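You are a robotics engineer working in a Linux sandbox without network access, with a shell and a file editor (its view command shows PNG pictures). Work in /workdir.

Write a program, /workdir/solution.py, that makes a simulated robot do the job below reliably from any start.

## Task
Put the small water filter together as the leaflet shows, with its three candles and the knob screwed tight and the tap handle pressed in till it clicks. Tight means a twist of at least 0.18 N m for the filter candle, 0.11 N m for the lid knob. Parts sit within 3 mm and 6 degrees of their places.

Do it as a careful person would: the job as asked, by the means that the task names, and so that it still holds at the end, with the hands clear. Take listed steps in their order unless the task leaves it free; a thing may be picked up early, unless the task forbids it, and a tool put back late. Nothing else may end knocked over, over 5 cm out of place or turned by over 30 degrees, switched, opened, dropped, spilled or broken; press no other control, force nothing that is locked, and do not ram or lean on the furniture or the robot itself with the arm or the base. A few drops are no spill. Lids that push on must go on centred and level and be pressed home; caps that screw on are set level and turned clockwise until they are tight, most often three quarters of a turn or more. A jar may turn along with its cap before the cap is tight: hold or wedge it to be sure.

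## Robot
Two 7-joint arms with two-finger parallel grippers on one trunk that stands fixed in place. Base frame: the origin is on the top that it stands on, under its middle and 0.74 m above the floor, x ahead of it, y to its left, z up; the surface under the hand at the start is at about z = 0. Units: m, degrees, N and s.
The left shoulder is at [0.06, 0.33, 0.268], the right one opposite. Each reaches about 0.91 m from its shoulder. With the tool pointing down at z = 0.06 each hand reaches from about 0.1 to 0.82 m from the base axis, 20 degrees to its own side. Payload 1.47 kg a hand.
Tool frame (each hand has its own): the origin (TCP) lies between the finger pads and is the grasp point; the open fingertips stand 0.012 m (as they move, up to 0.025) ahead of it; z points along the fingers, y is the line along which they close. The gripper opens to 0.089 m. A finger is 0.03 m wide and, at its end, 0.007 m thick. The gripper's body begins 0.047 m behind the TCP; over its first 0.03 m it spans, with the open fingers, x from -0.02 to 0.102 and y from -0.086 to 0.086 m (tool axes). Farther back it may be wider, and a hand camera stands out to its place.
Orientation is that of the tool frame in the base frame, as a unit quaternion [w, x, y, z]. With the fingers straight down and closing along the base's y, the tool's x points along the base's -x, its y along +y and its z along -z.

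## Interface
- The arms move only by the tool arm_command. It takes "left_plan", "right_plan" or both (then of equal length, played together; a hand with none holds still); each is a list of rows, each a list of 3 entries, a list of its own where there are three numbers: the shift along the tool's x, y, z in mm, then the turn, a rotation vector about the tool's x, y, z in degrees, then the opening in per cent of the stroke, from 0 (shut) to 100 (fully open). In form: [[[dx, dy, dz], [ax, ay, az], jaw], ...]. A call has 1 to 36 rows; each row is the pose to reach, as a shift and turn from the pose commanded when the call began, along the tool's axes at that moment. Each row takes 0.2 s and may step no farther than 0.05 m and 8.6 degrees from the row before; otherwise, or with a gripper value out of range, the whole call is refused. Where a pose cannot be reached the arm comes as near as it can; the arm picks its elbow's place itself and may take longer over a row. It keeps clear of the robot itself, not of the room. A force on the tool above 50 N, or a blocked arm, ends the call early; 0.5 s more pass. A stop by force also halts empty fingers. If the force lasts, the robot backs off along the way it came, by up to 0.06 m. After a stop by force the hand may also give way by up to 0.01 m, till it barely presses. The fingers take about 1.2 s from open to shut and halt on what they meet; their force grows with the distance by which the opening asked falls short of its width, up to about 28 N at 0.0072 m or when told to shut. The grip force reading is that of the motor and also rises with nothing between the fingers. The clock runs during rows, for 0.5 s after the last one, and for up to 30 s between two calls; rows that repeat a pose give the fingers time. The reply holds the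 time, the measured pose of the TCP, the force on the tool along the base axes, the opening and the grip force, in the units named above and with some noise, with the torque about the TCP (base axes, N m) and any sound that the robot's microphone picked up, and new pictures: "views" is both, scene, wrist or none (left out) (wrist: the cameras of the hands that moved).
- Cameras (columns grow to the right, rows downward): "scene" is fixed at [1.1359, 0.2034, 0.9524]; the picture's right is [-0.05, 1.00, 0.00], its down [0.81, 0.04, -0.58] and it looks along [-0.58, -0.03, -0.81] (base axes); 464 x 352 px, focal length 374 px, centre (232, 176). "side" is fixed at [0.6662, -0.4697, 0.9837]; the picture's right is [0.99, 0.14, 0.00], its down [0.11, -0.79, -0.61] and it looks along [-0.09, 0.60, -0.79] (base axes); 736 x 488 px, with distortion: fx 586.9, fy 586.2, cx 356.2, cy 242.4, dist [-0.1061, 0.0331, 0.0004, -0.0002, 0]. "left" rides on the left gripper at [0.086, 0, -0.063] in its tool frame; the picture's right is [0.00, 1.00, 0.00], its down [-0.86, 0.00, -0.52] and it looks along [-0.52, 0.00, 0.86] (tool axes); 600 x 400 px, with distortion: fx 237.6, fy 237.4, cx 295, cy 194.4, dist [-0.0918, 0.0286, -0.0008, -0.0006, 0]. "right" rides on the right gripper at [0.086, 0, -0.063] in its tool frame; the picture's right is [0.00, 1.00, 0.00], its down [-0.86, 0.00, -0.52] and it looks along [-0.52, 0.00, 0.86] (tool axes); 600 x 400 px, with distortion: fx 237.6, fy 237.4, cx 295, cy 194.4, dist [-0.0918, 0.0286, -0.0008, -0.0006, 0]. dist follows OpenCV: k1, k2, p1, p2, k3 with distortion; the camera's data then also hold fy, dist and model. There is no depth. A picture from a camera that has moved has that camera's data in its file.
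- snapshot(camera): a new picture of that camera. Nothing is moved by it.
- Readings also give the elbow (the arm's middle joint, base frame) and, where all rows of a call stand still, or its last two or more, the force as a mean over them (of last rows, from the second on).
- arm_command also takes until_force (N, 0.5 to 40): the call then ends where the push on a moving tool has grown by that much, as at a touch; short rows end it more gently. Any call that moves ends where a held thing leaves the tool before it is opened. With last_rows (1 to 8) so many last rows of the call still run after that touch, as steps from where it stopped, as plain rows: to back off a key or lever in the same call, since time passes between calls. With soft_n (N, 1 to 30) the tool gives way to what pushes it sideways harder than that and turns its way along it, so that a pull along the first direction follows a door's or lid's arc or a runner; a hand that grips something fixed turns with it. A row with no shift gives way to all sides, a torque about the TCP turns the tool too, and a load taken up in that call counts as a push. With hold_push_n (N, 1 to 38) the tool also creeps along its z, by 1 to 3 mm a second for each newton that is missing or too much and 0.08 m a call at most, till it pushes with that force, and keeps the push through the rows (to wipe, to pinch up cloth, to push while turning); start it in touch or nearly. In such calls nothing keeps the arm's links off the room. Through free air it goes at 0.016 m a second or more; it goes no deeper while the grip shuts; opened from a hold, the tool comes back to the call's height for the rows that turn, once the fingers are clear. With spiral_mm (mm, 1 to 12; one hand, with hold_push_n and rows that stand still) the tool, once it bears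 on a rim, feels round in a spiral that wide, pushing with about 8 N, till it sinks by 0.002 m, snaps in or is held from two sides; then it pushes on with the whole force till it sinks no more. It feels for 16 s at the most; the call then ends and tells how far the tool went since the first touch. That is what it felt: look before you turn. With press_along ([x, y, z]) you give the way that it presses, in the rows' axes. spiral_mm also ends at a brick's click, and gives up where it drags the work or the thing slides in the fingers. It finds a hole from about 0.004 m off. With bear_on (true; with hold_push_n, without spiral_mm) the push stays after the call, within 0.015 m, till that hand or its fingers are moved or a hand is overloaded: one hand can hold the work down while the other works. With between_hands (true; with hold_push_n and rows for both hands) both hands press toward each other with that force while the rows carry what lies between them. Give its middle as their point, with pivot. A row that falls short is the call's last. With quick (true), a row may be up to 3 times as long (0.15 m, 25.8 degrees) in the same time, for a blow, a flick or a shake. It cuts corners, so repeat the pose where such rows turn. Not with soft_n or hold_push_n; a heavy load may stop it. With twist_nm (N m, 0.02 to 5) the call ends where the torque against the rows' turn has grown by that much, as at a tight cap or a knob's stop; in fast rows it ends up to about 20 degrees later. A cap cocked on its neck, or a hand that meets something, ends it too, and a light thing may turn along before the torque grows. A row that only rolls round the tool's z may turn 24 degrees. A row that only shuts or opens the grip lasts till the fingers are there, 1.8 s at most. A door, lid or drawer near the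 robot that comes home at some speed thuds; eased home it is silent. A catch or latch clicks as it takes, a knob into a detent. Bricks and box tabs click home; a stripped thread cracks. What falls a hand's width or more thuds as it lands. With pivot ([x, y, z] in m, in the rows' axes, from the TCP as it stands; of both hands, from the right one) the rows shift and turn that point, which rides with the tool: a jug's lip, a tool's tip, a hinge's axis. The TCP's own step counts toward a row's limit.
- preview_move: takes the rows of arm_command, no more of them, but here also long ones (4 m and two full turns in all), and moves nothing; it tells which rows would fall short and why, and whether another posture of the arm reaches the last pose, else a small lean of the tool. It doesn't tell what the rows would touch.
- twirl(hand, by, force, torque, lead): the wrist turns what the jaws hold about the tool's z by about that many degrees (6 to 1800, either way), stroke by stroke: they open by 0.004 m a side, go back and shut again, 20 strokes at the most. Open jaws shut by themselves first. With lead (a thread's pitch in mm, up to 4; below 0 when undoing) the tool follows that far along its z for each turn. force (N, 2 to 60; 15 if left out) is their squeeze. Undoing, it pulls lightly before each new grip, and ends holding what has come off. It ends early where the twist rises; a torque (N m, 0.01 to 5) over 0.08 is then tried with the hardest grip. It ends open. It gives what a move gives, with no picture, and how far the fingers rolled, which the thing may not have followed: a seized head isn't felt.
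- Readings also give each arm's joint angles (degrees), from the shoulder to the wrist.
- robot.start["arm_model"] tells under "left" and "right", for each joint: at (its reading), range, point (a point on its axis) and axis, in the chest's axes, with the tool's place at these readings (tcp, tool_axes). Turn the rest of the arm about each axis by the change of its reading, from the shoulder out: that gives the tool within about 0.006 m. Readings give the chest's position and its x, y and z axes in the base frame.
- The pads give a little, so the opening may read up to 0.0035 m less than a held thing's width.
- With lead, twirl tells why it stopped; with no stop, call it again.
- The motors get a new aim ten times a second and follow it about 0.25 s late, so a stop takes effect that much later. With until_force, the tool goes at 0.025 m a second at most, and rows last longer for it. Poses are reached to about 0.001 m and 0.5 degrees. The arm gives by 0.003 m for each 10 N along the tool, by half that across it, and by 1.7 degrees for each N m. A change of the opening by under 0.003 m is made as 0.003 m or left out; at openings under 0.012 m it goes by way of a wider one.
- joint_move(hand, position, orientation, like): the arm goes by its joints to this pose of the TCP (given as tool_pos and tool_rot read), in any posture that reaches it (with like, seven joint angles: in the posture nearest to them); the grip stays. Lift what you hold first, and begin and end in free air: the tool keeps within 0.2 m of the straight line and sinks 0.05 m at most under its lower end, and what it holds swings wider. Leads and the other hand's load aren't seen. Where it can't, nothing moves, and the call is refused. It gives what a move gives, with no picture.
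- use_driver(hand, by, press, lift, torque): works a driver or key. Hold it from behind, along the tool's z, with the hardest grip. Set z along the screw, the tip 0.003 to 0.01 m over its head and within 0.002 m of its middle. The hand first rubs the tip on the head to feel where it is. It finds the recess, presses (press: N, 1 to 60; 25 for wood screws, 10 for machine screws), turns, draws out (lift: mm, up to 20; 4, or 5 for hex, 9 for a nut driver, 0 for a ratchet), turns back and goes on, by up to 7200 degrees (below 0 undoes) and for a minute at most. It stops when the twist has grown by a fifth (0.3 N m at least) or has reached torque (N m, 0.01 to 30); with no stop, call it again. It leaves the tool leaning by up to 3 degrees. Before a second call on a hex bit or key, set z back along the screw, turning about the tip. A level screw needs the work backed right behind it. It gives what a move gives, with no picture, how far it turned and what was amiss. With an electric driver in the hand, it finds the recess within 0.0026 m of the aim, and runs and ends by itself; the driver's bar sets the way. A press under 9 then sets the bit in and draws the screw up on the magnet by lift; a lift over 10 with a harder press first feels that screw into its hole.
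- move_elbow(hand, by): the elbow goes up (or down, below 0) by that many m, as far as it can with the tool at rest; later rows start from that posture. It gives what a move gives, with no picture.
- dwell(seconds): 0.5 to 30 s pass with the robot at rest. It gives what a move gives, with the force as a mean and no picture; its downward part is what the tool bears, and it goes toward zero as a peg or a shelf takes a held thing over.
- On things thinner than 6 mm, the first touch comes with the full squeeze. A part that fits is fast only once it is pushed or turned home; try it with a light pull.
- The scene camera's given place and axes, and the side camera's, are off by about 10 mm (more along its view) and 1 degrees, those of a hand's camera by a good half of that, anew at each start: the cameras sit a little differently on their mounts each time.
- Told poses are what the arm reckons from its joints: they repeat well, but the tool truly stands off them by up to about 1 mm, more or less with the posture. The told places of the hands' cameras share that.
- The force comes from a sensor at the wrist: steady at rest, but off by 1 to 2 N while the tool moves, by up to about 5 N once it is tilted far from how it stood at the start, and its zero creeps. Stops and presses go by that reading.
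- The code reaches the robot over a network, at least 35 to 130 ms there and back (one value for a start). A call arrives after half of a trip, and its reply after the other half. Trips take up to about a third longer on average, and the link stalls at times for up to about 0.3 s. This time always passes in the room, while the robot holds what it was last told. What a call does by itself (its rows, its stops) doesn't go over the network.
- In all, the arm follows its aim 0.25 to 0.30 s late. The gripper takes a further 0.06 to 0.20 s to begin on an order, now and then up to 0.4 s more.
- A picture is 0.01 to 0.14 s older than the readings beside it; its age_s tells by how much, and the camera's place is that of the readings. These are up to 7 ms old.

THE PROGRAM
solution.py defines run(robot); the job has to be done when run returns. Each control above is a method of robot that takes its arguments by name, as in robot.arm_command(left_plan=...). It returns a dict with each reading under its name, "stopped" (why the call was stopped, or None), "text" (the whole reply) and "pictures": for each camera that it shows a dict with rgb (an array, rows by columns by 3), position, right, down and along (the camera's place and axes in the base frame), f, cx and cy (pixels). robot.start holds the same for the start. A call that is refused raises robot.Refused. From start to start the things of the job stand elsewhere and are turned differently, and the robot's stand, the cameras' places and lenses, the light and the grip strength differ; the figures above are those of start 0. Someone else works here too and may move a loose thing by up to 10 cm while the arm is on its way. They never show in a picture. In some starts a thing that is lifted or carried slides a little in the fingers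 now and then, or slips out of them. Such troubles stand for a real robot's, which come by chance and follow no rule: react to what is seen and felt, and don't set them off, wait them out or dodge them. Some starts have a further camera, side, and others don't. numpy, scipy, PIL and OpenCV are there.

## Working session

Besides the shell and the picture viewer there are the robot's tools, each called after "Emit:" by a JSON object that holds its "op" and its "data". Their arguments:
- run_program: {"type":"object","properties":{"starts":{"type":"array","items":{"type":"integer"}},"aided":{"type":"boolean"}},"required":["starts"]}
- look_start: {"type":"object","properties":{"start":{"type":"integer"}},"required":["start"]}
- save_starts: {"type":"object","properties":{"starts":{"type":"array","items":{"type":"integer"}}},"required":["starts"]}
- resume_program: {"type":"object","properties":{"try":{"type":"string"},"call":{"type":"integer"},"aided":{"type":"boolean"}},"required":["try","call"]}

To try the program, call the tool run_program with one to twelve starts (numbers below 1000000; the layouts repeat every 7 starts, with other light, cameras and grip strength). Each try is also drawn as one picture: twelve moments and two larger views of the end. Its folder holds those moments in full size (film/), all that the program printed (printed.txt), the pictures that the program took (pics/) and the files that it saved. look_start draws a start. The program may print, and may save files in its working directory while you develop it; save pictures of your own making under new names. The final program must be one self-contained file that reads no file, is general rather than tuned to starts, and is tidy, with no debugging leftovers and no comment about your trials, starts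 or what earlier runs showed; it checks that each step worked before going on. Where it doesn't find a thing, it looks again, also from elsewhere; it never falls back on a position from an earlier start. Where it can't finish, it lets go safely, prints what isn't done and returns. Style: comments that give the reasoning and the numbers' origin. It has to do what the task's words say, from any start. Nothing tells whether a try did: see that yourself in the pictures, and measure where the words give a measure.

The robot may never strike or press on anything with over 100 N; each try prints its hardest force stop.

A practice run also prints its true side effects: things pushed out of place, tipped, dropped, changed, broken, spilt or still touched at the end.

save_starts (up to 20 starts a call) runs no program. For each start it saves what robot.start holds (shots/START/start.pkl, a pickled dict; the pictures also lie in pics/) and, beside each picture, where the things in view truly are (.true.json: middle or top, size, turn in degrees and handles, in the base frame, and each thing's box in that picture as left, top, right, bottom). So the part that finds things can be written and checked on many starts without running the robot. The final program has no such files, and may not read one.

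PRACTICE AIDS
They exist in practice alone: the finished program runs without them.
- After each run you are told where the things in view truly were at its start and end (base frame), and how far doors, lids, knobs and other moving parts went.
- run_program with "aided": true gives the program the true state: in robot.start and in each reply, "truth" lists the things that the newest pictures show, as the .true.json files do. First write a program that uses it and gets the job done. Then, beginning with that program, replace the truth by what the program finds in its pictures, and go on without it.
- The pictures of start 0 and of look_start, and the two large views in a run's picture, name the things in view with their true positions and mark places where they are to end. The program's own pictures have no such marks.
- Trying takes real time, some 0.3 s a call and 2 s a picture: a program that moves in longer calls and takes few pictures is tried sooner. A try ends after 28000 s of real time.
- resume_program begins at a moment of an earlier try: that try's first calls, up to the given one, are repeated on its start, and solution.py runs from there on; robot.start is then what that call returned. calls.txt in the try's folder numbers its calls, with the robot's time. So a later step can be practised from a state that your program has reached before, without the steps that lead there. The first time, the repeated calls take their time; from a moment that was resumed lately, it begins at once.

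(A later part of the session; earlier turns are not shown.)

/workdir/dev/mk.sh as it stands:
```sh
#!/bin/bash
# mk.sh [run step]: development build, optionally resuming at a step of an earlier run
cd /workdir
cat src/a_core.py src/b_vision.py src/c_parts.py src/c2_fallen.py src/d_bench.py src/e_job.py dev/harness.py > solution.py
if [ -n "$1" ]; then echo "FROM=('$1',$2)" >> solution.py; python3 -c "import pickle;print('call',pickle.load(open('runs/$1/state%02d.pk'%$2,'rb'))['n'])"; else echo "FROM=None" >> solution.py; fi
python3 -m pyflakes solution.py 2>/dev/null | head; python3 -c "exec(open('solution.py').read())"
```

```bash
cd /workdir; sed -n 250,500p src/d_bench.py
```

```text
        self.find_things(Survey([View(picture, self.eye) for picture in self.survey_pictures()]))

    # --- Picking up ---

    def plan_grasp(self, part):
        """The tool pose and grip with the most room around them. Far out, leaning the hand keeps the elbow high."""
        kind, options = part.kind, []
        walled = kind in (GASKET, CHAMBER)
        for rank, grip in enumerate(kind.grips):
            for yaw, lean, side in itertools.product(part.pose[YAW] + np.array(grip.yaws), (0, 12), (-90, 90) if walled else (0,)):
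                rot = tool_axes(yaw, lean)
                xy = part.xy + walled * (kind.radius - grip.width / 2) * unit(yaw + side)
                tip = max(part.pose[Z] + grip.tip, 1.2 * MM + 0.015 * math.sin(math.radians(lean)))
                pos = point(xy, tip) - fingertip(grip.width) * rot[:, 2]
                posture = self.arm.posture(pos, rot)
                if posture.possible and abs(posture.roll) < 150:
                    room = self.clearance(pos, rot, grip.opening, self.beneath(part))
                    lookout = self.lookout(point(part.xy, part.top), kind.radius, rot, grip.opening)
                    options.append((min(room, 0.015) + 0.2 * min(posture.spare, 0.06) - 0.004 * (lean > 0) - 0.011 * rank
                                    - 0.02 * lookout[2] - 1e-5 * abs(posture.roll), pos, rot, grip))
        if not options:
            raise Trouble(f"the {kind.name} is out of reach")
        return max(options, key=lambda option: option[0])[1:]

    def beneath(self, part):
        """The part, and what it lies on or in."""
        return [other for other in self.loose + self.built if other is part
                or other.kind.radius > 0.06 and norm(other.xy - part.xy) < other.kind.radius]

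    def forget(self, part, why):
        """The part is not as it was thought to be; the next look round will search for it anew."""
        if not self.on_filter(part):
            self.loose.remove(part)
        raise Trouble(why)

    def close_on(self, part, pos, grip, play):
        """The last stretch, by feel, and the grip."""
        arm, name = self.arm, part.kind.name
        arm.settle()
        if arm.move(pos, until_force=4):
            if norm(arm.pos - pos) > 3 * MM:
                self.forget(part, f"the fingers met something beside the {name}")
            arm.move(arm.pos + MM * UP)
        # A seal squashes under the full grip and would then not go over its stud.
        arm.grip(grip.width - 1.5 * MM if part.kind is SEAL else 0.0)
        if not arm.holds(grip.width, play):
            self.forget(part, f"the fingers did not close on the {name} as they should")
        self.loose.remove(part)
        self.held, self.grip = part, grip

    def pick(self, part):
        arm, kind = self.arm, part.kind
        _, rot, grip = self.plan_grasp(part)
        view = self.look(point(part.xy, part.top), kind.radius, rot, grip.opening)
        if not self.on_filter(part):
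            pose, share = measure([view], kind.outline, part.pose, (X, Y, YAW), 6 * MM, kind.period)
            LOG("pick", kind.name, share, (pose - part.pose)[:2] * 1000, pose)
            if share < 0.55:
                self.forget(part, f"the {kind.name} is no longer where it was seen")
            part.pose = pose
        pos, rot, grip = self.plan_grasp(part)
        above = point(pos, part.top + 0.035)
        self.go(self.within_reach(point(pos, max(above[2], arm.pos[2])), rot), rot, grip.opening)
        arm.move(above)
        self.close_on(part, pos, grip, 2.5 * MM)
        self.held_foot, self.held_axes = arm.rot.T @ (part.pose[:3] - arm.pos), arm.rot.T @ pose_axes(part.pose)
        # The fingers have centred what they hold between them.
        self.held_foot[1] = round(self.held_foot[1] / kind.radius) * (kind.radius - grip.width / 2)
        self.load = self.held_foot + (SHAPES[kind].points + SHAPES[kind].middle * UP) @ self.held_axes.T
        SNAP("held")
        self.rise()

    # --- Putting down ---

    def carrying(self, foot, yaw):
        """The tool pose that stands the held part upright with its foot there, turned to that yaw."""
        rot = turn(UP, yaw) @ self.held_axes.T
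        return foot - rot @ self.held_foot, rot

    def yaw_for(self, tool_yaw):
        """The held part's yaw when the tool has that yaw."""
        return tool_yaw - bearing(self.held_axes[1, :2]) - 90

    def lower(self, foot, yaw, depth):
        """Bring the held part down by feel into a seat that is `depth` deep.

        A part that has slid down in the fingers seems to stop short; on the seat's rim it would stop higher still."""
        arm = self.arm
        pos, rot = self.carrying(foot, yaw)
        self.go(pos + (depth + 0.012) * UP, rot)
        arm.settle()
        SNAP("over")
        for n in range(13):
            aim = pos + point((n > 0) * (1.2 if n < 7 else 2.4) * MM * unit(60 * n + 30 * (n > 6)), 0)
            if n:
                arm.move(point(aim, arm.pos[2] + 0.003))
            touched = arm.move(aim - 0.005 * UP, until_force=4)
            LOG("touch", touched, (arm.pos - pos) * 1000)
            if not touched:
                raise Trouble(f"the {self.held.kind.name} met no seat")
            if arm.pos[2] - pos[2] > 2.5 * MM:
                arm.sink(5)
                LOG("pushed", (arm.pos - pos) * 1000, arm.force, arm.moment)
                arm.ease()
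            if arm.pos[2] - pos[2] < depth - 2.5 * MM:
                return
        raise Trouble(f"the {self.held.kind.name} does not go into its seat")

    def let_go(self, opening=None):
        """Open, and note where the part was left."""
        arm, kind = self.arm, self.held.kind
        part = Part(kind, [*(arm.pos + arm.rot @ self.held_foot), bearing((arm.rot @ self.held_axes)[:, 0]), 0, 0])
        self.held = None
        arm.grip(opening or self.grip.opening)
        return part

    def free_spots(self):
        """The roomiest places on the table that are easy to reach, and their room."""
        room = ndimage.distance_transform_edt(self.tabletop) * CELL
        for x, y, radius, top in [post for part in self.loose + self.built for post in part.posts] + [(*self.tap, 0.02, 0.08)]:
            room = np.minimum(room, np.linalg.norm(GRID - (x, y), axis=-1) - radius - 0.15 * top)
        reach = np.linalg.norm(GRID - self.arm.shoulder, axis=-1)
        room = np.minimum(room, 0.12) - 0.05 * abs(reach - 0.5)
        room[(reach < 0.33) | (reach > 0.66) | (GRID[..., 0] < 0.25) | (GRID[..., 1] < -0.15)] = 0
        for _ in range(12):
            value, xy = peak(room)
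            room[cells_within(xy, 0.05)] = 0
            yield value, xy

    def set_down(self, rot, heading=None):
        """Put the held part on the table, with the tool leaning as in rot but at any yaw.

        For a part that is laid down toward a heading, leave room for the hand that is to stand it up."""
        arm, opening, radius = self.arm, self.grip.opening, self.held.kind.radius
        z, options = max(-(self.load @ rot[2]).min(), lowest(rot, self.grip.width)), []
        for room, xy in self.free_spots():
            for yaw in range(0, 360, 20) if room > radius else ():
                turned = turn(UP, yaw) @ rot
                pos = point(xy - turned[:2] @ self.load.mean(0), z)
                margin = self.margin(pos, turned, opening)
                if heading is not None:
                    margin = min(margin, self.margin(point(xy, 0.03), tool_axes(heading + yaw + 180, 66), opening))
                options.append((min(margin, 0.02) + 0.15 * (room - radius) - 3e-5 * abs(arm.posture(pos, turned).angles[4:] - (0, 60, 0)).sum(),
                                margin, pos, turned))
        if not options or max(option[1] for option in options) < 0:
            raise Trouble("there is no room on the table")
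        _, margin, pos, turned = max((option for option in options if option[1] >= 0), key=lambda option: option[0])
        LOG("set down", pos * 1000, margin * 1000, arm.posture(pos, turned).angles)
        self.go(pos + 0.025 * UP, turned)
        arm.settle()
        SNAP("down")
        arm.move(pos - 0.005 * UP, until_force=3)
        LOG("put", (arm.pos - pos) * 1000, arm.read("joint angles"))
        part = Lying(self.held.kind, arm.pos + arm.rot @ self.load.mean(0), 0, 0)
        self.let_go()
        self.loose.append(part)
        self.rise()
        return part

    def free_hand(self):
        """Leave the hand empty and high up. A part still held is set down on the table."""
        arm = self.arm
        arm.call("dwell", seconds=0.5)
        arm.goal = (arm.pos, tool_axes(arm.yaw) if abs(arm.rot[2, 2]) > 0.995 else arm.rot)
        if self.held is not None and arm.holds(self.grip.width, 4 * MM):
            self.rise()
            self.set_down(arm.goal[1])
        elif self.held is None and arm.read("grasp_force") > 1.5:
            arm.grip(min(STROKE, arm.opening + 0.01))
        self.held = None
        self.rise()

    # --- Standing up what has fallen ---

    def inspect(self, part):
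        """Look at a stray part from three sides. If it stands upright, it is an ordinary part again."""
        kind, outward = part.kind, self.arm.outward(part.xy)
        views = [self.look(point(part.xy, part.top), 0.08, tool_axes(outward + side), aside=0.05) for side in (-120, 0, 120)]
        like, found = find_lie(views, kind, part.xy)
        if like < 0.35:
            self.forget(part, f"the {kind.name} is not where it seemed to be")
        if found.tilt < (4 if kind.radius > 0.06 else 15):
            found = Part(kind, [*found.xy, min(LEVELS, key=lambda level: abs(level - found.foot[2])), found.heading + 90, 0, 0])
        self.loose[self.loose.index(part)] = found
        return found

    def plan_righting(self, part):
        """A grasp across the part's axis, and the tool's axes for putting it down again.

        Near the table the hand can lean only so far. So it takes the part leaning over its top end
        and sets it down leaning the other way. Without room for that, it only moves the part."""
        options, beneath = [], self.beneath(part)
        for lying in part.readings():
            shape = lying.shape
            turns = [lying.tilt - shape.rests[-2]] if lying.tilt > 150 else [lying.tilt, max(0, lying.tilt - shape.slant)]
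            for (rank, (hold, grip)), side, lean in itertools.product(enumerate(shape.holds), (0, 180), (-15, 0, 15, 30, 38, 45, 55, 66)):
                if lying.kind is CHAMBER and lean < 38:     # the inner finger has to come in by the open end
                    continue
                rot = tool_axes(lying.heading + side, lean if side else -lean)
                pos = lying.middle + lying.axes @ hold - (fingertip(grip.width) - 0.012) * rot[:, 2]
                lift = max(0.0, lowest(rot, grip.width) - pos[2])
                pos[2] += lift
                margin = self.margin(pos, rot, grip.opening, beneath)
                if lift * abs(rot[2, 0]) > 0.013 or lift * abs(rot[2, 2]) > 0.012 or margin < -0.008:    # off the pads, or blocked
                    continue
                worth = min(margin, 0.01) - 0.002 * rank - 0.1 * lift
                options.append((worth - 0.012 - 1e-4 * abs(lean), lying, pos, rot, grip, None))
                for pitch in turns:
                    back = turn(lying.axes[:, 1], -pitch)
                    height = shape.height(back @ lying.axes) + (back @ (pos - lying.middle))[2]
                    drop = max(0.0, lowest(back @ rot, grip.width) - height)
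                    if drop < (0.003 if shape.slant < 8 else 0.01) and abs(pitch - lean) < 70:
                        cost = 0.3 * drop + 1e-4 * (turns[0] - pitch) + 5e-7 * (lean ** 2 + (pitch - lean) ** 2)
                        options.append((worth - cost, lying, pos, rot, grip, back @ rot))
        if not options:
            self.forget(part, f"the {part.kind.name} lies where it cannot be taken")
        return max(options, key=lambda option: option[0])[1:]

    def stand_up(self, part):
        arm = self.arm
        for _ in range(5):
            part = self.inspect(part)
            if isinstance(part, Part):
                return part
            lying, pos, rot, grip, upright = self.plan_righting(part)
            LOG("righting", pos * 1000, "lean", math.degrees(math.acos(-rot[2, 2])), upright is not None and math.degrees(math.acos(-upright[2, 2])), arm.posture(pos, rot).angles, self.margin(pos, rot, grip.opening, self.beneath(part)) * 1000)
            self.go(pos - 0.04 * rot[:, 2] if part.kind is CHAMBER else point(pos, max(pos[2], part.top) + 0.035), rot, grip.opening)
            self.close_on(part, pos, grip, 4 * MM)
            LOG("took", arm.opening * 1000, arm.read("joint angles"))
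            self.held_foot, self.held_axes = arm.rot.T @ (lying.foot - arm.pos), arm.rot.T @ lying.axes
            self.load = (lying.middle - arm.pos + lying.shape.points @ lying.axes.T) @ arm.rot
            self.rise()
            part = self.set_down(rot, lying.heading) if upright is None else self.set_down(upright)
        self.forget(part, f"the {part.kind.name} does not stand up")

    def fetch(self, kind):
        """Pick up such a part: an upright one if there is one, the nearest to the tank first."""
        parts = [part for part in self.loose if part.kind is kind]
        if not parts:
            raise Trouble(f"no {kind.name} is in sight")
        part = min(parts, key=lambda part: (isinstance(part, Lying), norm(part.xy - self.tank.xy)))
        self.pick(self.stand_up(part) if isinstance(part, Lying) else part)
```

```bash
cd /workdir; cat src/e_job.py; cat dev/harness.py dev/drop2.py dev/w4.py
```

```text
# ---------------------------------------------------------------------------------------------
# The job, in the leaflet's order. Each part is placed, then fastened or checked.
# ---------------------------------------------------------------------------------------------

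# The height of each part's foot in the finished filter.
SEAT = {HANDLE: 0.046, CARTRIDGE: 0.024, PLATE: 0.127, SEAL: 0.139, CANDLE: 0.147, GASKET: 0.139,
        CHAMBER: 0.148, STRAINER: 0.243, LID: 0.259, KNOB: 0.290}
STUD_TOP = 0.157
PITCH = 1.75 * MM
PARKED = point((0.30, -0.45), 0.35)


class Thread:
    """start: the foot's height where the thread takes. tip, width: where the fingers turn the part.
    torque: what it is tightened to."""

    def __init__(self, start, tip, width, torque):
        self.start, self.tip, self.width, self.torque = start * MM, tip * MM, width * MM, torque


THREADS = {CANDLE: Thread(152, 74, 24.2, 0.30), KNOB: Thread(294.5, 6.5, 33.5, 0.24)}


class Job(Bench):
    def __init__(self, robot):
        super().__init__(robot)
        self.placed = None      # the part that is on the filter but not yet fastened or checked
        self.turned = 0.0       # how far it has been screwed on

    def parts(self, kind):
        return [part for part in self.built if part.kind is kind]

    def install(self, opening=None, z=None):
        self.placed = self.let_go(opening)
        self.placed.pose[Z] = z or SEAT[self.placed.kind]
        self.built.append(self.placed)

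    def take_off(self, part, why):
        """The part lies badly on the filter: it counts as loose again, to be picked up from there."""
        self.built.remove(part)
        self.loose.append(part)
        self.placed = None
        raise Trouble(f"the {part.kind.name} {why}")

    def check(self, name, views, outline, pose, free, slack=4 * MM, period=None, least=0.5):
        found, share = measure(views, outline, pose, free, slack, period)
        LOG("check", name, round(share, 2), (found - pose)[:3] * 1000, found[3:])
        if share < least:
            raise Trouble(f"the {name} is not seen where it should be")
        return found

    def check_seated(self, part):
        """Measure a wide round part from two sides: it must lie level, at its height, over the one below."""
        kind, below = part.kind, [other for other in self.built[:-1] if other.kind.radius > 0.06][-1]
        views = self.look_twice(point(part.xy, part.top), kind.radius)
        part.pose = self.check(kind.name, views, kind.outline, part.pose, (X, Y, Z, YAW, TILT_X, TILT_Y), least=0.4)
        LOG("seated", (part.xy - below.xy) * 1000, (part.pose[Z] - SEAT[kind]) * 1000)
        if part.pose[Z] - SEAT[kind] > 2.5 * MM or norm(part.pose[TILT_X:]) > 2:
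            self.take_off(part, "is not down in its seat")
        part.pose[[Z, TILT_X, TILT_Y]] = SEAT[kind], 0, 0

    def start(self):
        self.helper.to_height(max(0.38, self.helper.pos[2]))
        self.helper.travel(PARKED, tool_axes(-30))
        self.arm.to_height(max(0.35, self.arm.pos[2]))
        self.get_bearings()

    # --- The tap handle ---

    def measure_tank(self):
        tank = self.tank
        views = [self.look(point(tank.xy, tank.top), TANK.radius, tool_axes(tank.pose[YAW] + side)) for side in (-60, 60)]
        outline = TANK.outline + [HANDLE_IN_TAP if self.parts(HANDLE) else TAP]
        tank.pose = self.check("tank", views, outline, tank.pose, (X, Y, YAW), 6 * MM)

    def place_handle(self):
        self.measure_tank()
        along = self.tank.pose[YAW]
        view = self.look(point(self.tap, 0.062), 0.012, tool_axes(along))
        bore = self.check("tap", [view], [TAP], self.tank.pose, (X, Y))[:2] + self.tap - self.tank.xy
        self.fetch(HANDLE)
        self.sounds.clear()
        # It slides in freely until a millimetre short of home.
        yaw = min(along + np.array([90, 270]), key=lambda yaw: abs(wrap(yaw - self.yaw_for(self.arm.outward(bore)))))
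        self.lower(point(bore, SEAT[HANDLE] + MM), yaw, 0.015)
        self.install(self.grip.width + 0.007)
        self.arm.to_height(0.2)

    def click_handle(self, handle):
        """The tank tips over at about 12 N on the tap, so the left hand holds its far rim down."""
        arm, helper, along = self.arm, self.helper, self.tank.pose[YAW]
        rim = self.tank.xy - 0.0705 * unit(along)
        yaw = min(along + np.array([120, 180, 240]), key=lambda yaw: abs(wrap(yaw - arm.outward(rim))))
        self.go(point(rim, self.tank.top + fingertip(0) + 0.012), tool_axes(yaw), 0.0)
        if not arm.to_height(self.tank.top + fingertip(0) - 0.006, until_force=4):
            raise Trouble("the tank's rim was not felt")
        beside = point(handle.xy + 0.1 * unit(along), 0.3)
        try:
            helper.travel(beside, tool_axes(along))
            helper.move(point(handle.xy, handle.top + 0.1), jaw=0.0)
            helper.to_height(handle.top + fingertip(0) + 0.02)
            helper.settle()
            if not helper.to_height(handle.top + fingertip(0) - 0.006, until_force=4):
                raise Trouble("the tap handle was not felt")
            arm.bear(14)    # only now, because a stop at a touch slackens both arms
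            arm.bear(18)
            for force in (8, 14, 20, 25, 30, 34, 38, 41, 43):
                helper.bear(force)
                LOG("press", helper.pos * 1000, helper.force, arm.read("tool_pos"), arm.force, self.sounds)
                if any(word in sound for sound in self.sounds for word in ("snap", "click")):
                    break
            else:
                raise Trouble("the tap handle did not click")
        finally:
            helper.ease()
            helper.move(point(helper.pos, 0.2))
            helper.move(beside)
            helper.travel(PARKED, tool_axes(-30))
            arm.ease()
            arm.to_height(0.2)

    # --- The cartridge and the plate ---

    def place_cartridge(self):
        self.measure_tank()
        self.fetch(CARTRIDGE)
        self.lower(point(self.tank.xy, SEAT[CARTRIDGE]), self.yaw_for(self.tank.pose[YAW]), 0.011)
        self.install(0.03)
        self.arm.to_height(0.2)

    def check_cartridge(self, part):
        """Its socket is 3.5 mm too wide, so it does not centre itself. Only its stem shows well."""
        views = self.look_twice(point(part.xy, self.tank.top), TANK.radius)
        self.tank.pose = self.check("tank", views, TANK.outline, self.tank.pose, (X, Y))
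        part.pose = self.check("cartridge", views, [STEM], part.pose, (X, Y, Z), least=0.4)
        LOG("seated", (part.xy - self.tank.xy) * 1000, (part.pose[Z] - SEAT[CARTRIDGE]) * 1000)
        if part.pose[Z] - SEAT[CARTRIDGE] > 3 * MM or norm(part.xy - self.tank.xy) > 2.3 * MM:
            self.take_off(part, "is not in the middle of its socket")
        part.pose[Z] = SEAT[CARTRIDGE]

    def place_plate(self):
        self.measure_tank()
        self.fetch(PLATE)
        # One stud lies opposite the tap. Each candle will drag the plate about a degree clockwise.
        wanted = self.yaw_for(self.tank.pose[YAW])
        self.lower(point(self.tank.xy, SEAT[PLATE]), wanted + wrap(self.tank.pose[YAW] + 182 - wanted, 120), 0.008)
        self.install()

    # --- The seals ---

    def find_stud(self, index):
        """Measure the plate again, and one of its studs from straight above. Returns its place and the tool's yaw."""
        plate, = self.parts(PLATE)
        direction = plate.pose[YAW] + 120 * index
        xy = plate.xy + STUD_OUT * MM * unit(direction)
        yaw = self.arm.outward(xy) + np.clip(wrap(direction - self.arm.outward(xy)), -150, 150)
        view = self.look(point(xy, STUD_TOP), 0.035, tool_axes(yaw))
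        plate.pose = self.check("plate", [view], [PLATE.outline[0], PLATE.outline[1 + index]], plate.pose, (X, Y, YAW))
        xy = plate.xy + STUD_OUT * MM * unit(plate.pose[YAW] + 120 * index)
        return self.check("stud", [view], [STUD], [*xy, STUD_TOP, 0, 0, 0], (X, Y), 0)[:2], yaw

    def place_seal(self):
        arm = self.arm
        xy, yaw = self.find_stud(len(self.parts(SEAL)))
        self.fetch(SEAL)
        pos, rot = self.carrying(point(xy, STUD_TOP), self.yaw_for(yaw))
        self.go(pos + 0.012 * UP, rot)
        arm.settle()
        SNAP("over")
        stopped = arm.move(pos - 0.004 * UP, until_force=4)
        LOG("seal", (arm.pos - pos) * 1000, stopped)
        self.install(z=STUD_TOP)
        self.placed.pose[:2] = xy

    def push_seal(self, seal):
        """The fingertips straddle the stud and push the seal down it."""
        arm, gap = self.arm, 0.016
        home = SEAT[SEAL] + SEAL.height + fingertip(gap)
        self.go(point(seal.xy, STUD_TOP + 0.045), tool_axes(arm.yaw))
        arm.grip(gap)
        arm.settle()
        arm.to_height(home - 0.005, until_force=6)
        LOG("seal touched", (arm.pos - point(seal.xy, home)) * 1000)
        for _ in range(14):
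            before = arm.pos[2]
            arm.bear(min(36, arm.force[2] + 9))
            LOG("seal pushed", (arm.pos - point(seal.xy, home)) * 1000, arm.force)
            if arm.force[2] > 18 and arm.pos[2] < home + 1.5 * MM and before - arm.pos[2] < 1.5 * MM:
                break
        arm.ease()
        short = arm.pos[2] - home
        arm.grip(gap + 0.006)
        arm.to_height(0.22)
        seal.pose[Z] = SEAT[SEAL] + max(0.0, short)
        if short > 2 * MM:
            SNAP("jam")
            self.take_off(seal, "did not go down its stud")

    # --- The candles and the knob ---

    def start_thread(self, xy, depth):
        """Set the held part on its stud and give it a sixth of a turn, so that it stays there."""
        arm, thread = self.arm, THREADS[self.held.kind]
        self.lower(point(xy, thread.start), self.yaw_for(arm.outward(xy) + 30), depth)
        try:
            arm.bear(6)
            arm.roll(60, 6, arm.pos + arm.rot @ self.held_foot)
            LOG("started", arm.pos * 1000, arm.force, arm.moment)
            arm.ease()
        finally:
            self.install(self.grip.width + 0.008, thread.start)
            self.turned = 60

    def place_candle(self):
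        xy, _ = self.find_stud(len(self.parts(CANDLE)))
        self.fetch(CANDLE)
        self.start_thread(xy, 0.005)

    def place_knob(self):
        self.fetch(KNOB)
        self.start_thread(self.parts(LID)[0].xy, 0.009)

    def screw(self, part):
        """Turn it home stroke by stroke. The hand presses down meanwhile, and so holds what lies
        below by friction: 25 N hold well over 0.5 N m."""
        arm, kind, thread = self.arm, part.kind, THREADS[part.kind]
        wide, outward = thread.width + 0.013, arm.outward(part.xy)
        view = self.look(point(part.xy, part.top), kind.radius, tool_axes(outward + 130))
        part.pose = self.check(kind.name, [view], kind.outline[-1:], part.pose, (X, Y, YAW), period=kind.period)
        while self.turned < 1600:
            # The fingers come down on the flats of the candle's hexagon.
            yaw = outward + 130 + wrap(part.pose[YAW] + 30 - outward - 130, 60)
            pos = point(part.xy, thread.start - PITCH * self.turned / 360 + thread.tip + fingertip(thread.width))
            if arm.pos[2] > pos[2] + 0.01:
                self.go(pos + 0.03 * UP, tool_axes(yaw), wide)
            else:
                arm.roll(wrap(arm.yaw - outward) - (yaw - outward), 22)
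            if arm.move(pos, tool_axes(yaw), until_force=4):
                raise Trouble(f"the fingers met the {kind.name}'s top")
            arm.grip(0.0)
            LOG("regrip", self.turned, arm.opening, arm.pos * 1000, arm.force, arm.moment)
            try:
                tight = self.stroke(thread)
            finally:
                self.turned += (yaw - arm.yaw + 10) % 360 - 10
                part.pose[YAW] = arm.yaw - 30
                arm.ease()
                arm.grip(wide)
            if tight:
                LOG("tight", self.turned)
                part.pose[Z] = SEAT[kind]
                return self.check_screwed(part)
        raise Trouble(f"the {kind.name} does not get tight")

    def stroke(self, thread):
        """Both threads seat after three turns. Fast rows would run into the seat and kick the plate round."""
        arm = self.arm
        if not arm.holds(thread.width):
            raise Trouble("the fingers did not close on the part to be turned")
        slack = arm.moment[2]
        arm.bear(14)
        if self.turned < 960:
            seated = arm.roll(min(240, 1020 - self.turned), 16, twist_nm=0.12)
        else:
            arm.bear(17)
            seated = arm.roll(90, 2.5, twist_nm=0.08) or arm.roll(90, 2.5, twist_nm=0.08)
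        LOG("stroke", seated, arm.pos * 1000, arm.force, arm.moment)
        if not seated:
            return False
        for force in (15, 24, 26):
            arm.bear(force)
        for _ in range(min(20, int(arm.roll_left / 2))):
            arm.roll(2, 2)
            LOG("tighten", arm.yaw, arm.force, arm.moment)
            if arm.moment[2] - slack > thread.torque:
                return True
        return False

    def check_screwed(self, part):
        """A cocked thread gets tight too, but with the part standing high: feel its top."""
        arm, top = self.arm, part.top + fingertip(0)
        arm.move(point(part.xy, top + 0.012))
        arm.grip(0.0)
        arm.to_height(top - 0.004, until_force=4)
        LOG("top", (arm.pos[2] - top) * 1000)
        high = arm.pos[2] - top
        arm.to_height(top + 0.03)
        if abs(high) > 2.5 * MM:
            raise Trouble(f"the {part.kind.name} is tight but not at its height")

    def square_plate(self):
        """Measure how far the candles have dragged the plate round, and turn it back by one of them."""
        arm, (plate,), (handle,), candles = self.arm, self.parts(PLATE), self.parts(HANDLE), self.parts(CANDLE)
        view = self.look(point(handle.xy, handle.top), HANDLE.radius, tool_axes(self.tank.pose[YAW]))
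        handle.pose = self.check("tap handle", [view], HANDLE.outline, handle.pose, (X, Y, YAW), 6 * MM)
        for _ in range(4):
            views = self.look_twice(point(plate.xy, candles[0].top), 0.05)
            for candle in candles:
                candle.pose = self.check("candle", views, CANDLE.outline[-1:], candle.pose, (X, Y, YAW), 6 * MM, 60)
            plate.pose[:2] = np.mean([candle.xy for candle in candles], axis=0)
            self.tank.pose[:2], self.tank.pose[YAW] = plate.xy, bearing(handle.xy - plate.xy)
            off = np.mean([wrap(bearing(candle.xy - plate.xy) - self.tank.pose[YAW] - 180, 120) for candle in candles])
            plate.pose[YAW] += wrap(self.tank.pose[YAW] + 180 + off - plate.pose[YAW], 120)
            LOG("plate off", off)
            if abs(off) < 3:
                return
            candle, thread = candles[0], THREADS[CANDLE]
            yaw = arm.outward(candle.xy) + wrap(candle.pose[YAW] + 30 - arm.outward(candle.xy), 60)
            pos = point(candle.xy, SEAT[CANDLE] + thread.tip + fingertip(thread.width))
            self.go(pos + 0.03 * UP, tool_axes(yaw), thread.width + 0.013)
            arm.settle()
            arm.move(pos, until_force=4)
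            arm.grip(0.0)
            arm.roll(off, 1, point(plate.xy, pos[2]))
            arm.grip(thread.width + 0.013)
        raise Trouble("the plate does not turn back to its place")

    # --- The gasket, the chamber, the strainer and the lid ---

    def place_gasket(self):
        """The fingers go down between two candles until the gripper's body is just over their tops."""
        arm, (plate,) = self.arm, self.parts(PLATE)
        views = self.look_twice(point(plate.xy, STUD_TOP + 0.02), PLATE.radius)
        plate.pose = self.check("plate", views, PLATE.outline[:1], plate.pose, (X, Y))
        self.fetch(GASKET)
        side = 90 * np.sign(self.held_foot[1])
        yaw = min((plate.pose[YAW] + 60 + 120 * k - side for k in range(3)),
                  key=lambda yaw: abs(wrap(yaw - arm.outward(plate.xy))))
        pos, rot = self.carrying(point(plate.xy, STUD_TOP), self.yaw_for(yaw))
        self.go(pos + 0.015 * UP, rot)
        arm.settle()
        SNAP("over")
        arm.move(pos - 0.01 * UP, until_force=3)
        LOG("gasket", (arm.pos - pos) * 1000)
        self.install(0.018)

    def check_gasket(self, gasket):
        plate, = self.parts(PLATE)
        views = self.look_twice(point(plate.xy, STUD_TOP + 0.02), PLATE.radius)
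        plate.pose = self.check("plate", views, PLATE.outline[:1], plate.pose, (X, Y))
        # Should it have caught on the plate's rim, the chamber will push it down, and is measured in its turn.
        black = np.max([view.sample("black", view.project(point(plate.xy, 0) + circle(63, z, None).points))
                        for view in views for z in (148, 157, 165)], axis=0)
        LOG("gasket seen", float(black.mean()))
        if black.mean() < 0.6:
            raise Trouble("the gasket is not seen round the candles")

    def place_on(self, kind, below, depth):
        self.fetch(kind)
        self.lower(point(self.parts(below)[0].xy, SEAT[kind]), self.yaw_for(self.tank.pose[YAW] + 60), depth)
        self.install()

    # --- The whole ---

    def steps(self):
        def fitting(place, finish):
            def step():
                if self.placed is None:
                    place()
                finish(self.placed)
                self.placed = None
            return step

        return [("the first look round", self.start),
                ("the tap handle", fitting(self.place_handle, self.click_handle)),
                ("the cartridge", fitting(self.place_cartridge, self.check_cartridge)),
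                ("the candle plate", fitting(self.place_plate, self.check_seated)),
                *[(f"seal {k}", fitting(self.place_seal, self.push_seal)) for k in (1, 2, 3)],
                *[(f"candle {k}", fitting(self.place_candle, self.screw)) for k in (1, 2, 3)],
                ("the plate's turn", self.square_plate),
                ("the gasket", fitting(self.place_gasket, self.check_gasket)),
                ("the chamber", fitting(lambda: self.place_on(CHAMBER, PLATE, 0.009), self.check_seated)),
                ("the strainer", fitting(lambda: self.place_on(STRAINER, CHAMBER, 0.02), self.check_seated)),
                ("the lid", fitting(lambda: self.place_on(LID, STRAINER, 0.009), self.check_seated)),
                ("the knob", fitting(self.place_knob, self.screw))]

    def recover(self):
        SNAP("trouble")
        self.free_hand()
        if self.tank is not None:
            self.look_round()


def run(robot):
    job = Job(robot)
    first = RESUME(job)
    steps = job.steps()
    for number, (name, step) in enumerate(steps):
        if number < first:
            continue
        MARK(job, number, name)
        for attempt in range(6):
            try:
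                if attempt:
                    job.recover()
                step()
                break
            except (Trouble, robot.Refused) as trouble:
                print(f"{name}: {trouble}")
        else:
            print("Not done:", ", ".join(name for name, _ in steps[number:]))
            break
    job.free_hand()
    SNAP("end")


# ---- development harness (not part of the final program) ----
import pickle, os, glob, traceback, time as _time
np.set_printoptions(precision=1, suppress=True, linewidth=220)
_G = dict(n=0, step='', job=None, log=None, label='', t=0)
def _f(x):
    if isinstance(x, np.ndarray) and x.shape == (6,): return str(np.r_[x[:3] * 1000, x[3:]])
    if isinstance(x, np.ndarray) and x.size and abs(x).max() < 1: return np.array2string(x, precision=2)
    if isinstance(x, float): return '%.4g' % x
    if isinstance(x, str): return x.replace('the force on the tool changed by as much as was asked', 'UF').split('; the commanded')[0][:150]
    return str(x)
def LOG(*a):
    _G['log'].write('#%d t%.0f ' % (_G['n'], _G['t']) + ' '.join(_f(x) for x in a) + '\n'); _G['log'].flush()
_print = print
def print(*a): LOG('PRINT', *a); _print('#%d' % _G['n'], *[_f(x) for x in a])
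def SNAP(label):
    _G['label'] = label; job = _G['job']; job.view()
def MARK(job, number, name):
    _G['step'] = '%02d' % number; LOG('=====', number, name)
    P = lambda p: (p.kind.name, p.pose.copy() if isinstance(p, Part) else (p.middle, p.heading, p.tilt))
    pickle.dump(dict(n=_G['n'], number=number, eye=dict(vars(job.eye)), leaflet=job.leaflet, tabletop=np.packbits(job.tabletop), loose=[P(p) for p in job.loose], built=[P(p) for p in job.built], jaw=(job.arm.jaw, job.helper.jaw)), open('state%02d.pk' % number, 'wb'))
def RESUME(job):
    _G['job'] = job
    if not FROM: return 0
    s = pickle.load(open('/workdir/runs/%s/state%02d.pk' % FROM, 'rb')); K = {k.name: k for k in LOOSE + [TANK]}
    vars(job.eye).update(s['eye']); job.leaflet = s['leaflet']; job.tabletop = np.unpackbits(s['tabletop'])[:job.tabletop.size].reshape(job.tabletop.shape) > 0; _G['n'] = s['n']
    job.rounds = 1; job.loose = [Part(K[n], p) if len(p) == 6 else Lying(K[n], *p) for n, p in s['loose']]; job.built = [Part(K[n], p) for n, p in s['built']]; job.tank = job.built[0]
    job.arm.call('dwell', seconds=.5); job.arm.jaw, job.helper.jaw = s['jaw']
    for a in (job.arm, job.helper): a.goal = (a.pos, a.rot)
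    return FROM[1]
class _Proxy:
    def __init__(s, r): s._r = r; s.start = r.start; s.Refused = r.Refused; s.last = {}
    def __getattr__(s, name):
        def call(**kw):
            try: o = getattr(s._r, name)(**kw)
            except s._r.Refused as e: LOG('REFUSED', name, str(e)); raise
            _G['n'] += 1; _G['t'] = o.get('time_s', _G['t']); job = _G['job']
            if name == 'snapshot':
                f = '%04d_%s%s' % (_G['n'], _G['step'], _G['label'])
                held = job.held and (job.held.kind.name, job.held_foot, job.held_axes)
                pickle.dump(dict(pic=dict(o['pictures'][kw['camera']], tool=(job.arm.pos, job.arm.rot)), truth=o.get('truth'), state=dict(s.last), eye=dict(vars(job.eye)), held=held), open(f + '.pkl', 'wb'))
                if _G['label'] and held and o.get('truth'):
                    T = [t for t in o['truth'] if t['name'].endswith({'candle': 'filter candle', 'lid': 'filter lid'}.get(held[0], held[0]))]
                    want = job.arm.pos + job.arm.rot @ (held[1] + held[2] @ (UP * job.held.kind.height / 2))
                    if T:
                        t = min(T, key=lambda t: norm(t['centre'] - want)); LOG('   TRUTH', _G['label'], held[0], 'off', (t['centre'] - want) * 1000, 'tool', job.arm.rot.T @ (t['centre'] - want) * 1000, 'tilt', t['tilt'], 'yaw', t['yaw'])
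                _G['label'] = ''
            else:
                s.last.update({k: v for k, v in o.items() if k not in ('pictures', 'text', 'truth')})
                h = 'right' if 'right_plan' in kw or kw.get('hand') == 'right' else 'left'
                _G['calls'].write('#%d t%.1f %s %s %s %s o%.1f g%s F%s M%s j7 %s %s %s\n' % (_G['n'], _G['t'], name, h[0], {k: v for k, v in kw.items() if k in ('until_force', 'hold_push_n', 'twist_nm', 'spiral_mm')} or '', np.array(o[h + '_tool_pos']) * 1000, o[h + '_opening'] * 1000, o[h + '_grasp_force'], o[h + '_force'], o[h + '_moment'], o[h + '_joint angles'][6], _f(o['stopped'] or ''), o.get('heard') or '')); _G['calls'].flush()
                if o.get('heard'): LOG('heard', o['heard'])
            return o
        return call
_run = run
def run(robot):
    _G['log'] = open('log.txt', 'w'); _G['calls'] = open('moves.txt', 'w'); t = _time.time()
    try: _run(_Proxy(robot))
    except Exception: LOG(traceback.format_exc().replace('\n', '\n ')[-1500:].encode()); _print('EXC', traceback.format_exc()[-500:])
    _print('end at', _G['n'], _G['t'], 'real', round(_time.time() - t))

def _drop(job, kind, rng, lean=None):
    arm = job.arm
    parts = [p for p in job.loose if p.kind is kind and isinstance(p, Part)]
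    if not parts: return
    part = parts[rng.integers(len(parts))]
    try:
        job.pick(part)
        d = unit(arm.outward(part.xy) + rng.uniform(0, 360))
        lean = rng.uniform(25, 45) if lean is None else lean
        pos = point(arm.pos, rng.uniform(.06, .10) + job.grip.tip + .03)
        if kind in (GASKET, PLATE): pos[:2] += rng.uniform(.04, .07) * unit(bearing(job.tank.xy - part.xy) + rng.choice([-90, 90]))
        if job.leaflet and (part.xy - job.leaflet[0]) @ unit(job.leaflet[1]) > -.12: pos[:2] -= .05 * unit(job.leaflet[1])
        rot = turn(point(d, 0), lean) @ arm.rot
        arm.move(job.within_reach(pos, arm.rot)); arm.move(arm.pos, rot)
        job.held = None; arm.grip(job.grip.opening + .015)
    except Trouble as e:
        LOG('drop trouble', kind.name, str(e)); job.held = None; arm.grip(.06)
        if part in job.loose: job.loose.remove(part)
    arm.call('dwell', seconds=2); arm.goal = (arm.pos, tool_axes(arm.yaw)); arm.move(arm.pos + .03 * UP); job.rise()
def _tipped(job):
    o = job.robot.snapshot(camera='scene') if 0 else None
def _run(robot):
    job = Job(robot); first = RESUME(job)
    if first < 1: MARK(job, 0, 'start'); job.start()
    if first < 2:
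        MARK(job, 1, 'drops')
        rng = np.random.default_rng(int(robot.start['left_tool_pos'][0] * 1e4) + SEED)
        for kind in DROPS: _drop(job, kind, rng, {CHAMBER: 45, GASKET: 3, PLATE: 3}.get(kind))
    if first < 3: MARK(job, 2, 'survey'); job.look_round()
    for number, kind in enumerate([HANDLE, CARTRIDGE, PLATE, SEAL, CANDLE, GASKET, CHAMBER, STRAINER, LID, KNOB], 3):
        if number < first: continue
        MARK(job, number, kind.name)
        for attempt in range(3):
            try:
                if attempt: job.recover()
                for part in [p for p in job.loose if p.kind is kind and isinstance(p, Lying)]:
                    job.stand_up(part); LOG('STOOD', kind.name)
                break
            except (Trouble, robot.Refused) as e: print(kind.name, e)
    job.free_hand()
# offline: look_round + plans on a saved run
import sys,glob,pickle,time
exec(''.join(open(f'/workdir/src/{n}.py').read() for n in ('a_core','b_vision','c_parts','c2_fallen','d_bench','e_job')))
np.set_printoptions(precision=1,suppress=True,linewidth=200)
def LOG(*a): print('  ',*a)
def load(f): return pickle.load(open(f,'rb'))
def job_of(run,k):
    class R: start=load('/workdir/shots/0/start.pkl')
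    job=Job(R); s=load(f'/workdir/runs/{run}/state{k:02d}.pk'); K={k.name:k for k in LOOSE+[TANK]}
    vars(job.eye).update(s['eye']); job.leaflet=s['leaflet']; job.tabletop=np.unpackbits(s['tabletop'])[:job.tabletop.size].reshape(job.tabletop.shape)>0
    job.rounds=1; job.loose=[Part(K[n],p) if len(p)==6 else Lying(K[n],*p) for n,p in s['loose']]; job.built=[Part(K[n],p) for n,p in s['built']]; job.tank=job.built[0]
    return job
if __name__=='__main__':
  for run in sys.argv[1:]:
    job=job_of(run,2); t=time.time()
    job.find_things(Survey([View(load(f)['pic'],job.eye) for f in sorted(glob.glob(f'/workdir/runs/{run}/*_02.pkl'))])); print(run,'time',time.time()-t)
    for p in list(job.loose):
        if isinstance(p,Lying) and p.tilt>15:
            t=time.time()
            try: l,pos,rot,g,up=job.plan_righting(p)
            except Trouble as e: print(e); continue
            print(p.kind.name,round(p.tilt),round(p.heading),pos*1000,'lean',round(math.degrees(math.acos(-rot[2,2]))),'camera up' if rot[2,0]>0 else 'camera down',up is not None and round(math.degrees(math.acos(-up[2,2]))),job.arm.posture(pos,rot).angles,round(job.margin(pos,rot,g.opening,job.beneath(p))*1000,1),round(time.time()-t,1))
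    print([(round(v*1000),np.round(xy*1000).tolist()) for v,xy in job.free_spots()])
```

```bash
cd /workdir; dev/mk.sh; tail -1 solution.py; nproc; free -g | head -2; du -sh runs; df -h /workdir | tail -1
```

```text
FROM=None
2
               total        used        free      shared  buff/cache   available
Mem:               3           0           3           0           0           3
1.8G	runs
/dev/vda        252G  3.3G   78G   4% /
```

Emit:
{"op": "run_program", "data": {"starts": [14,16,17,18], "aided": true}}

```text
start 14: the program ran to its end; ended at 1287 s after 897 calls; force stops 0; side effects: none; picture: runs/031_start14/film.png
truly, at the start (base frame, m): small filter tank middle [0.443, 0.085, 0.068], turned 53.0 degrees; mineral cartridge middle [0.588, 0.43, 0.049], turned 140.0 degrees; candle plate middle [0.619, 0.286, 0.017], turned 135.0 degrees; candle seal middle [0.594, -0.023, 0.004], turned 19.0 degrees; candle seal middle [0.598, 0.112, 0.004], turned -60.0 degrees; candle seal middle [0.654, 0.0, 0.004], turned 139.0 degrees; large gasket middle [0.177, 0.011, 0.029], turned -53.0 degrees; upper chamber middle [0.35, -0.079, 0.058], turned -53.0 degrees; strainer middle [0.177, 0.011, 0.012], turned -53.0 degrees; small filter lid middle [0.756, 0.162, 0.022], turned -137.0 degrees; tap handle middle [0.514, 0.242, 0.018], turned -60.0 degrees; filter candle middle [0.633, 0.504, 0.043], turned 162.0 degrees; filter candle middle [0.686, 0.452, 0.043], turned 159.0 degrees; filter candle middle [0.45, 0.276, 0.043], turned -55.0 degrees; lid knob middle [0.562, 0.202, 0.011], turned -45.0 degrees; water filter leaflet middle [0.4, 0.522, 0.133], turned 55.0 degrees
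truly, at the end (base frame, m): small filter tank middle [0.443, 0.085, 0.068], turned 53.0 degrees; mineral cartridge middle [0.42, 0.103, 0.073], turned 88.0 degrees; candle plate middle [0.419, 0.103, 0.144], turned 51.0 degrees; candle seal middle [0.412, 0.067, 0.143], turned -29.0 degrees; candle seal middle [0.452, 0.116, 0.143], turned 21.0 degrees; candle seal middle [0.391, 0.126, 0.143], turned -75.0 degrees; large gasket middle [0.419, 0.104, 0.144], turned -29.0 degrees; upper chamber middle [0.418, 0.104, 0.206], turned 16.0 degrees; strainer middle [0.418, 0.104, 0.255], turned 36.0 degrees; small filter lid middle [0.417, 0.105, 0.281], turned -101.0 degrees; tap handle middle [0.514, 0.032, 0.064], turned -127.0 degrees; filter candle middle [0.413, 0.067, 0.19], turned 131.0 degrees; filter candle middle [0.391, 0.126, 0.19], turned 150.0 degrees; filter candle middle [0.453, 0.115, 0.19], turned -53.0 degrees; lid knob middle [0.417, 0.105, 0.301], turned -9.0 degrees
#278 seal 2: the fingers did not close on the seal as they should
end at 897 1286.8 real 2566

start 16: the program ran to its end; ended at 706 s after 454 calls; force stops 0; side effects: none; picture: runs/031_start16/film.png
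truly, at the start (base frame, m): small filter tank middle [0.418, 0.039, 0.068], turned 50.0 degrees; mineral cartridge middle [0.671, 0.512, 0.049], turned 157.0 degrees; candle plate middle [0.619, 0.286, 0.017], turned 135.0 degrees; candle seal middle [0.667, 0.045, 0.004], turned 41.0 degrees; candle seal middle [0.602, -0.013, 0.004], turned -25.0 degrees; candle seal middle [0.612, 0.095, 0.004], turned 125.0 degrees; large gasket middle [0.163, 0.091, 0.029], turned -18.0 degrees; upper chamber middle [0.274, -0.117, 0.058], turned -38.0 degrees; strainer middle [0.163, 0.091, 0.012], turned -18.0 degrees; small filter lid middle [0.748, 0.156, 0.022], turned -136.0 degrees; tap handle middle [0.492, 0.141, 0.018], turned -34.0 degrees; filter candle middle [0.756, 0.392, 0.043], turned 128.0 degrees; filter candle middle [0.606, 0.437, 0.043], turned 122.0 degrees; filter candle middle [0.466, 0.204, 0.043], turned -74.0 degrees; lid knob middle [0.562, 0.202, 0.011], turned -45.0 degrees; water filter leaflet middle [0.383, 0.479, 0.133], turned 51.0 degrees
truly, at the end (base frame, m): small filter tank middle [0.418, 0.04, 0.068], turned 50.0 degrees; mineral cartridge middle [0.671, 0.512, 0.049], turned 157.0 degrees; candle plate middle [0.619, 0.286, 0.017], turned 135.0 degrees; candle seal middle [0.667, 0.045, 0.004], turned 41.0 degrees; candle seal middle [0.602, -0.013, 0.004], turned -25.0 degrees; candle seal middle [0.612, 0.095, 0.004], turned 125.0 degrees; large gasket middle [0.163, 0.091, 0.029], turned -18.0 degrees; upper chamber middle [0.274, -0.117, 0.058], turned -38.0 degrees; strainer middle [0.163, 0.091, 0.012], turned -18.0 degrees; small filter lid middle [0.748, 0.156, 0.022], turned -136.0 degrees; tap handle middle [0.492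, 0.141, 0.018], turned -34.0 degrees; filter candle middle [0.756, 0.392, 0.043], turned 128.0 degrees; filter candle middle [0.606, 0.437, 0.043], turned 122.0 degrees; filter candle middle [0.466, 0.204, 0.043], turned -74.0 degrees; lid knob middle [0.562, 0.202, 0.011], turned -45.0 degrees; water filter leaflet middle [0.383, 0.479, 0.133], turned 51.0 degrees
#88 the tap handle: the fingers met something beside the handle
#160 the tap handle: the fingers met something beside the handle
#230 the tap handle: the fingers met something beside the handle
#304 the tap handle: the fingers met something beside the handle
#378 the tap handle: the fingers met something beside the handle
#450 the tap handle: the fingers met something beside the handle
#450 Not done: the tap handle, the cartridge, the candle plate, seal 1, seal 2, seal 3, candle 1, candle 2, candle 3, the plate's turn, the gasket, the chamber, the 
end at 454 706.0 real 931

start 17: the program ran to its end; ended at 1249 s after 903 calls; force stops 0; side effects: none; picture: runs/031_start17/film.png
truly, at the start (base frame, m): small filter tank middle [0.457, 0.075, 0.068], turned 57.0 degrees; mineral cartridge middle [0.64, 0.508, 0.049], turned 141.0 degrees; candle plate middle [0.603, 0.306, 0.017], turned 134.0 degrees; candle seal middle [0.637, 0.03, 0.004], turned 25.0 degrees; candle seal middle [0.616, 0.149, 0.004], turned -45.0 degrees; candle seal middle [0.647, 0.111, 0.004], turned 134.0 degrees; large gasket middle [0.221, 0.029, 0.029], turned -25.0 degrees; upper chamber middle [0.386, -0.156, 0.058], turned -55.0 degrees; strainer middle [0.221, 0.029, 0.012], turned -25.0 degrees; small filter lid middle [0.736, 0.191, 0.022], turned -130.0 degrees; tap handle middle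 [0.561, 0.195, 0.018], turned -59.0 degrees; filter candle middle [0.57, 0.446, 0.043], turned 156.0 degrees; filter candle middle [0.721, 0.36, 0.043], turned 161.0 degrees; filter candle middle [0.431, 0.273, 0.043], turned -35.0 degrees; lid knob middle [0.508, 0.246, 0.011], turned -55.0 degrees; water filter leaflet middle [0.395, 0.513, 0.133], turned 50.0 degrees
truly, at the end (base frame, m): small filter tank middle [0.458, 0.075, 0.068], turned 57.0 degrees; mineral cartridge middle [0.434, 0.091, 0.073], turned 90.0 degrees; candle plate middle [0.433, 0.091, 0.144], turned 58.0 degrees; candle seal middle [0.402, 0.11, 0.143], turned -113.0 degrees; candle seal middle [0.464, 0.107, 0.143], turned 15.0 degrees; candle seal middle [0.432, 0.055, 0.143], turned 39.0 degrees; large gasket middle [0.432, 0.09, 0.144], turned -11.0 degrees; upper chamber middle [0.433, 0.092, 0.206], turned 20.0 degrees; strainer middle [0.432, 0.092, 0.255], turned 61.0 degrees; small filter lid middle [0.432, 0.092, 0.281], turned -96.0 degrees; tap handle middle [0.533, 0.027, 0.064], turned -123.0 degrees; filter candle middle [0.403, 0.11, 0.19], turned 129.0 degrees; filter candle middle [0.432, 0.055, 0.19], turned 148.0 degrees; filter candle middle [0.465, 0.108, 0.19], turned -33.0 degrees; lid knob middle [0.432, 0.092, 0.301], turned -43.0 degrees
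#392 candle 1: the fingers did not close on the part to be turned
end at 903 1248.9 real 2561

start 18: the program ran to its end; ended at 1202 s after 848 calls; force stops 0; side effects: none; picture: runs/031_start18/film.png
truly, at the start (base frame, m): small filter tank middle [0.446, 0.065, 0.068], turned 51.0 degrees; mineral cartridge middle [0.584, 0.518, 0.049], turned 130.0 degrees; candle plate middle [0.617, 0.307, 0.017], turned 135.0 degrees; candle seal middle [0.645, -0.01, 0.004], turned 67.0 degrees; candle seal middle [0.575, 0.116, 0.004], turned -38.0 degrees; candle seal middle [0.692, 0.061, 0.004], turned 134.0 degrees; large gasket middle [0.198, -0.004, 0.029], turned -25.0 degrees; upper chamber middle [0.371, -0.105, 0.058], turned -46.0 degrees; strainer middle [0.198, -0.004, 0.012], turned -25.0 degrees; small filter lid middle [0.755, 0.172, 0.022], turned -149.0 degrees; tap handle middle [0.524, 0.165, 0.018], turned -45.0 degrees; filter candle middle [0.719, 0.362, 0.043], turned 139.0 degrees; filter candle middle [0.646, 0.461, 0.043], turned 153.0 degrees; filter candle middle [0.485, 0.245, 0.043], turned -74.0 degrees; lid knob middle [0.562, 0.202, 0.011], turned -45.0 degrees; water filter leaflet middle [0.379, 0.543, 0.133], turned 46.0 degrees
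truly, at the end (base frame, m): small filter tank middle [0.446, 0.065, 0.068], turned 50.0 degrees; mineral cartridge middle [0.424, 0.082, 0.073], turned 68.0 degrees; candle plate middle [0.423, 0.083, 0.144], turned 50.0 degrees; candle seal middle [0.395, 0.106, 0.143], turned -144.0 degrees; candle seal middle [0.457, 0.097, 0.143], turned 38.0 degrees; candle seal middle [0.418, 0.049, 0.143], turned 53.0 degrees; large gasket middle [0.423, 0.084, 0.144], turned -15.0 degrees; upper chamber middle [0.424, 0.083, 0.206], turned 37.0 degrees; strainer middle [0.423, 0.083, 0.255], turned 58.0 degrees; small filter lid middle [0.423, 0.084, 0.281], turned -116.0 degrees; tap handle middle [0.515, 0.008, 0.064], turned -129.0 degrees; filter candle middle [0.396, 0.106, 0.19], turned 133.0 degrees; filter candle middle [0.417, 0.048, 0.19], turned 133.0 degrees; filter candle middle [0.457, 0.096, 0.19], turned -67.0 degrees; lid knob middle [0.423, 0.084, 0.301], turned -27.0 degrees
end at 848 1201.7 real 2586
```

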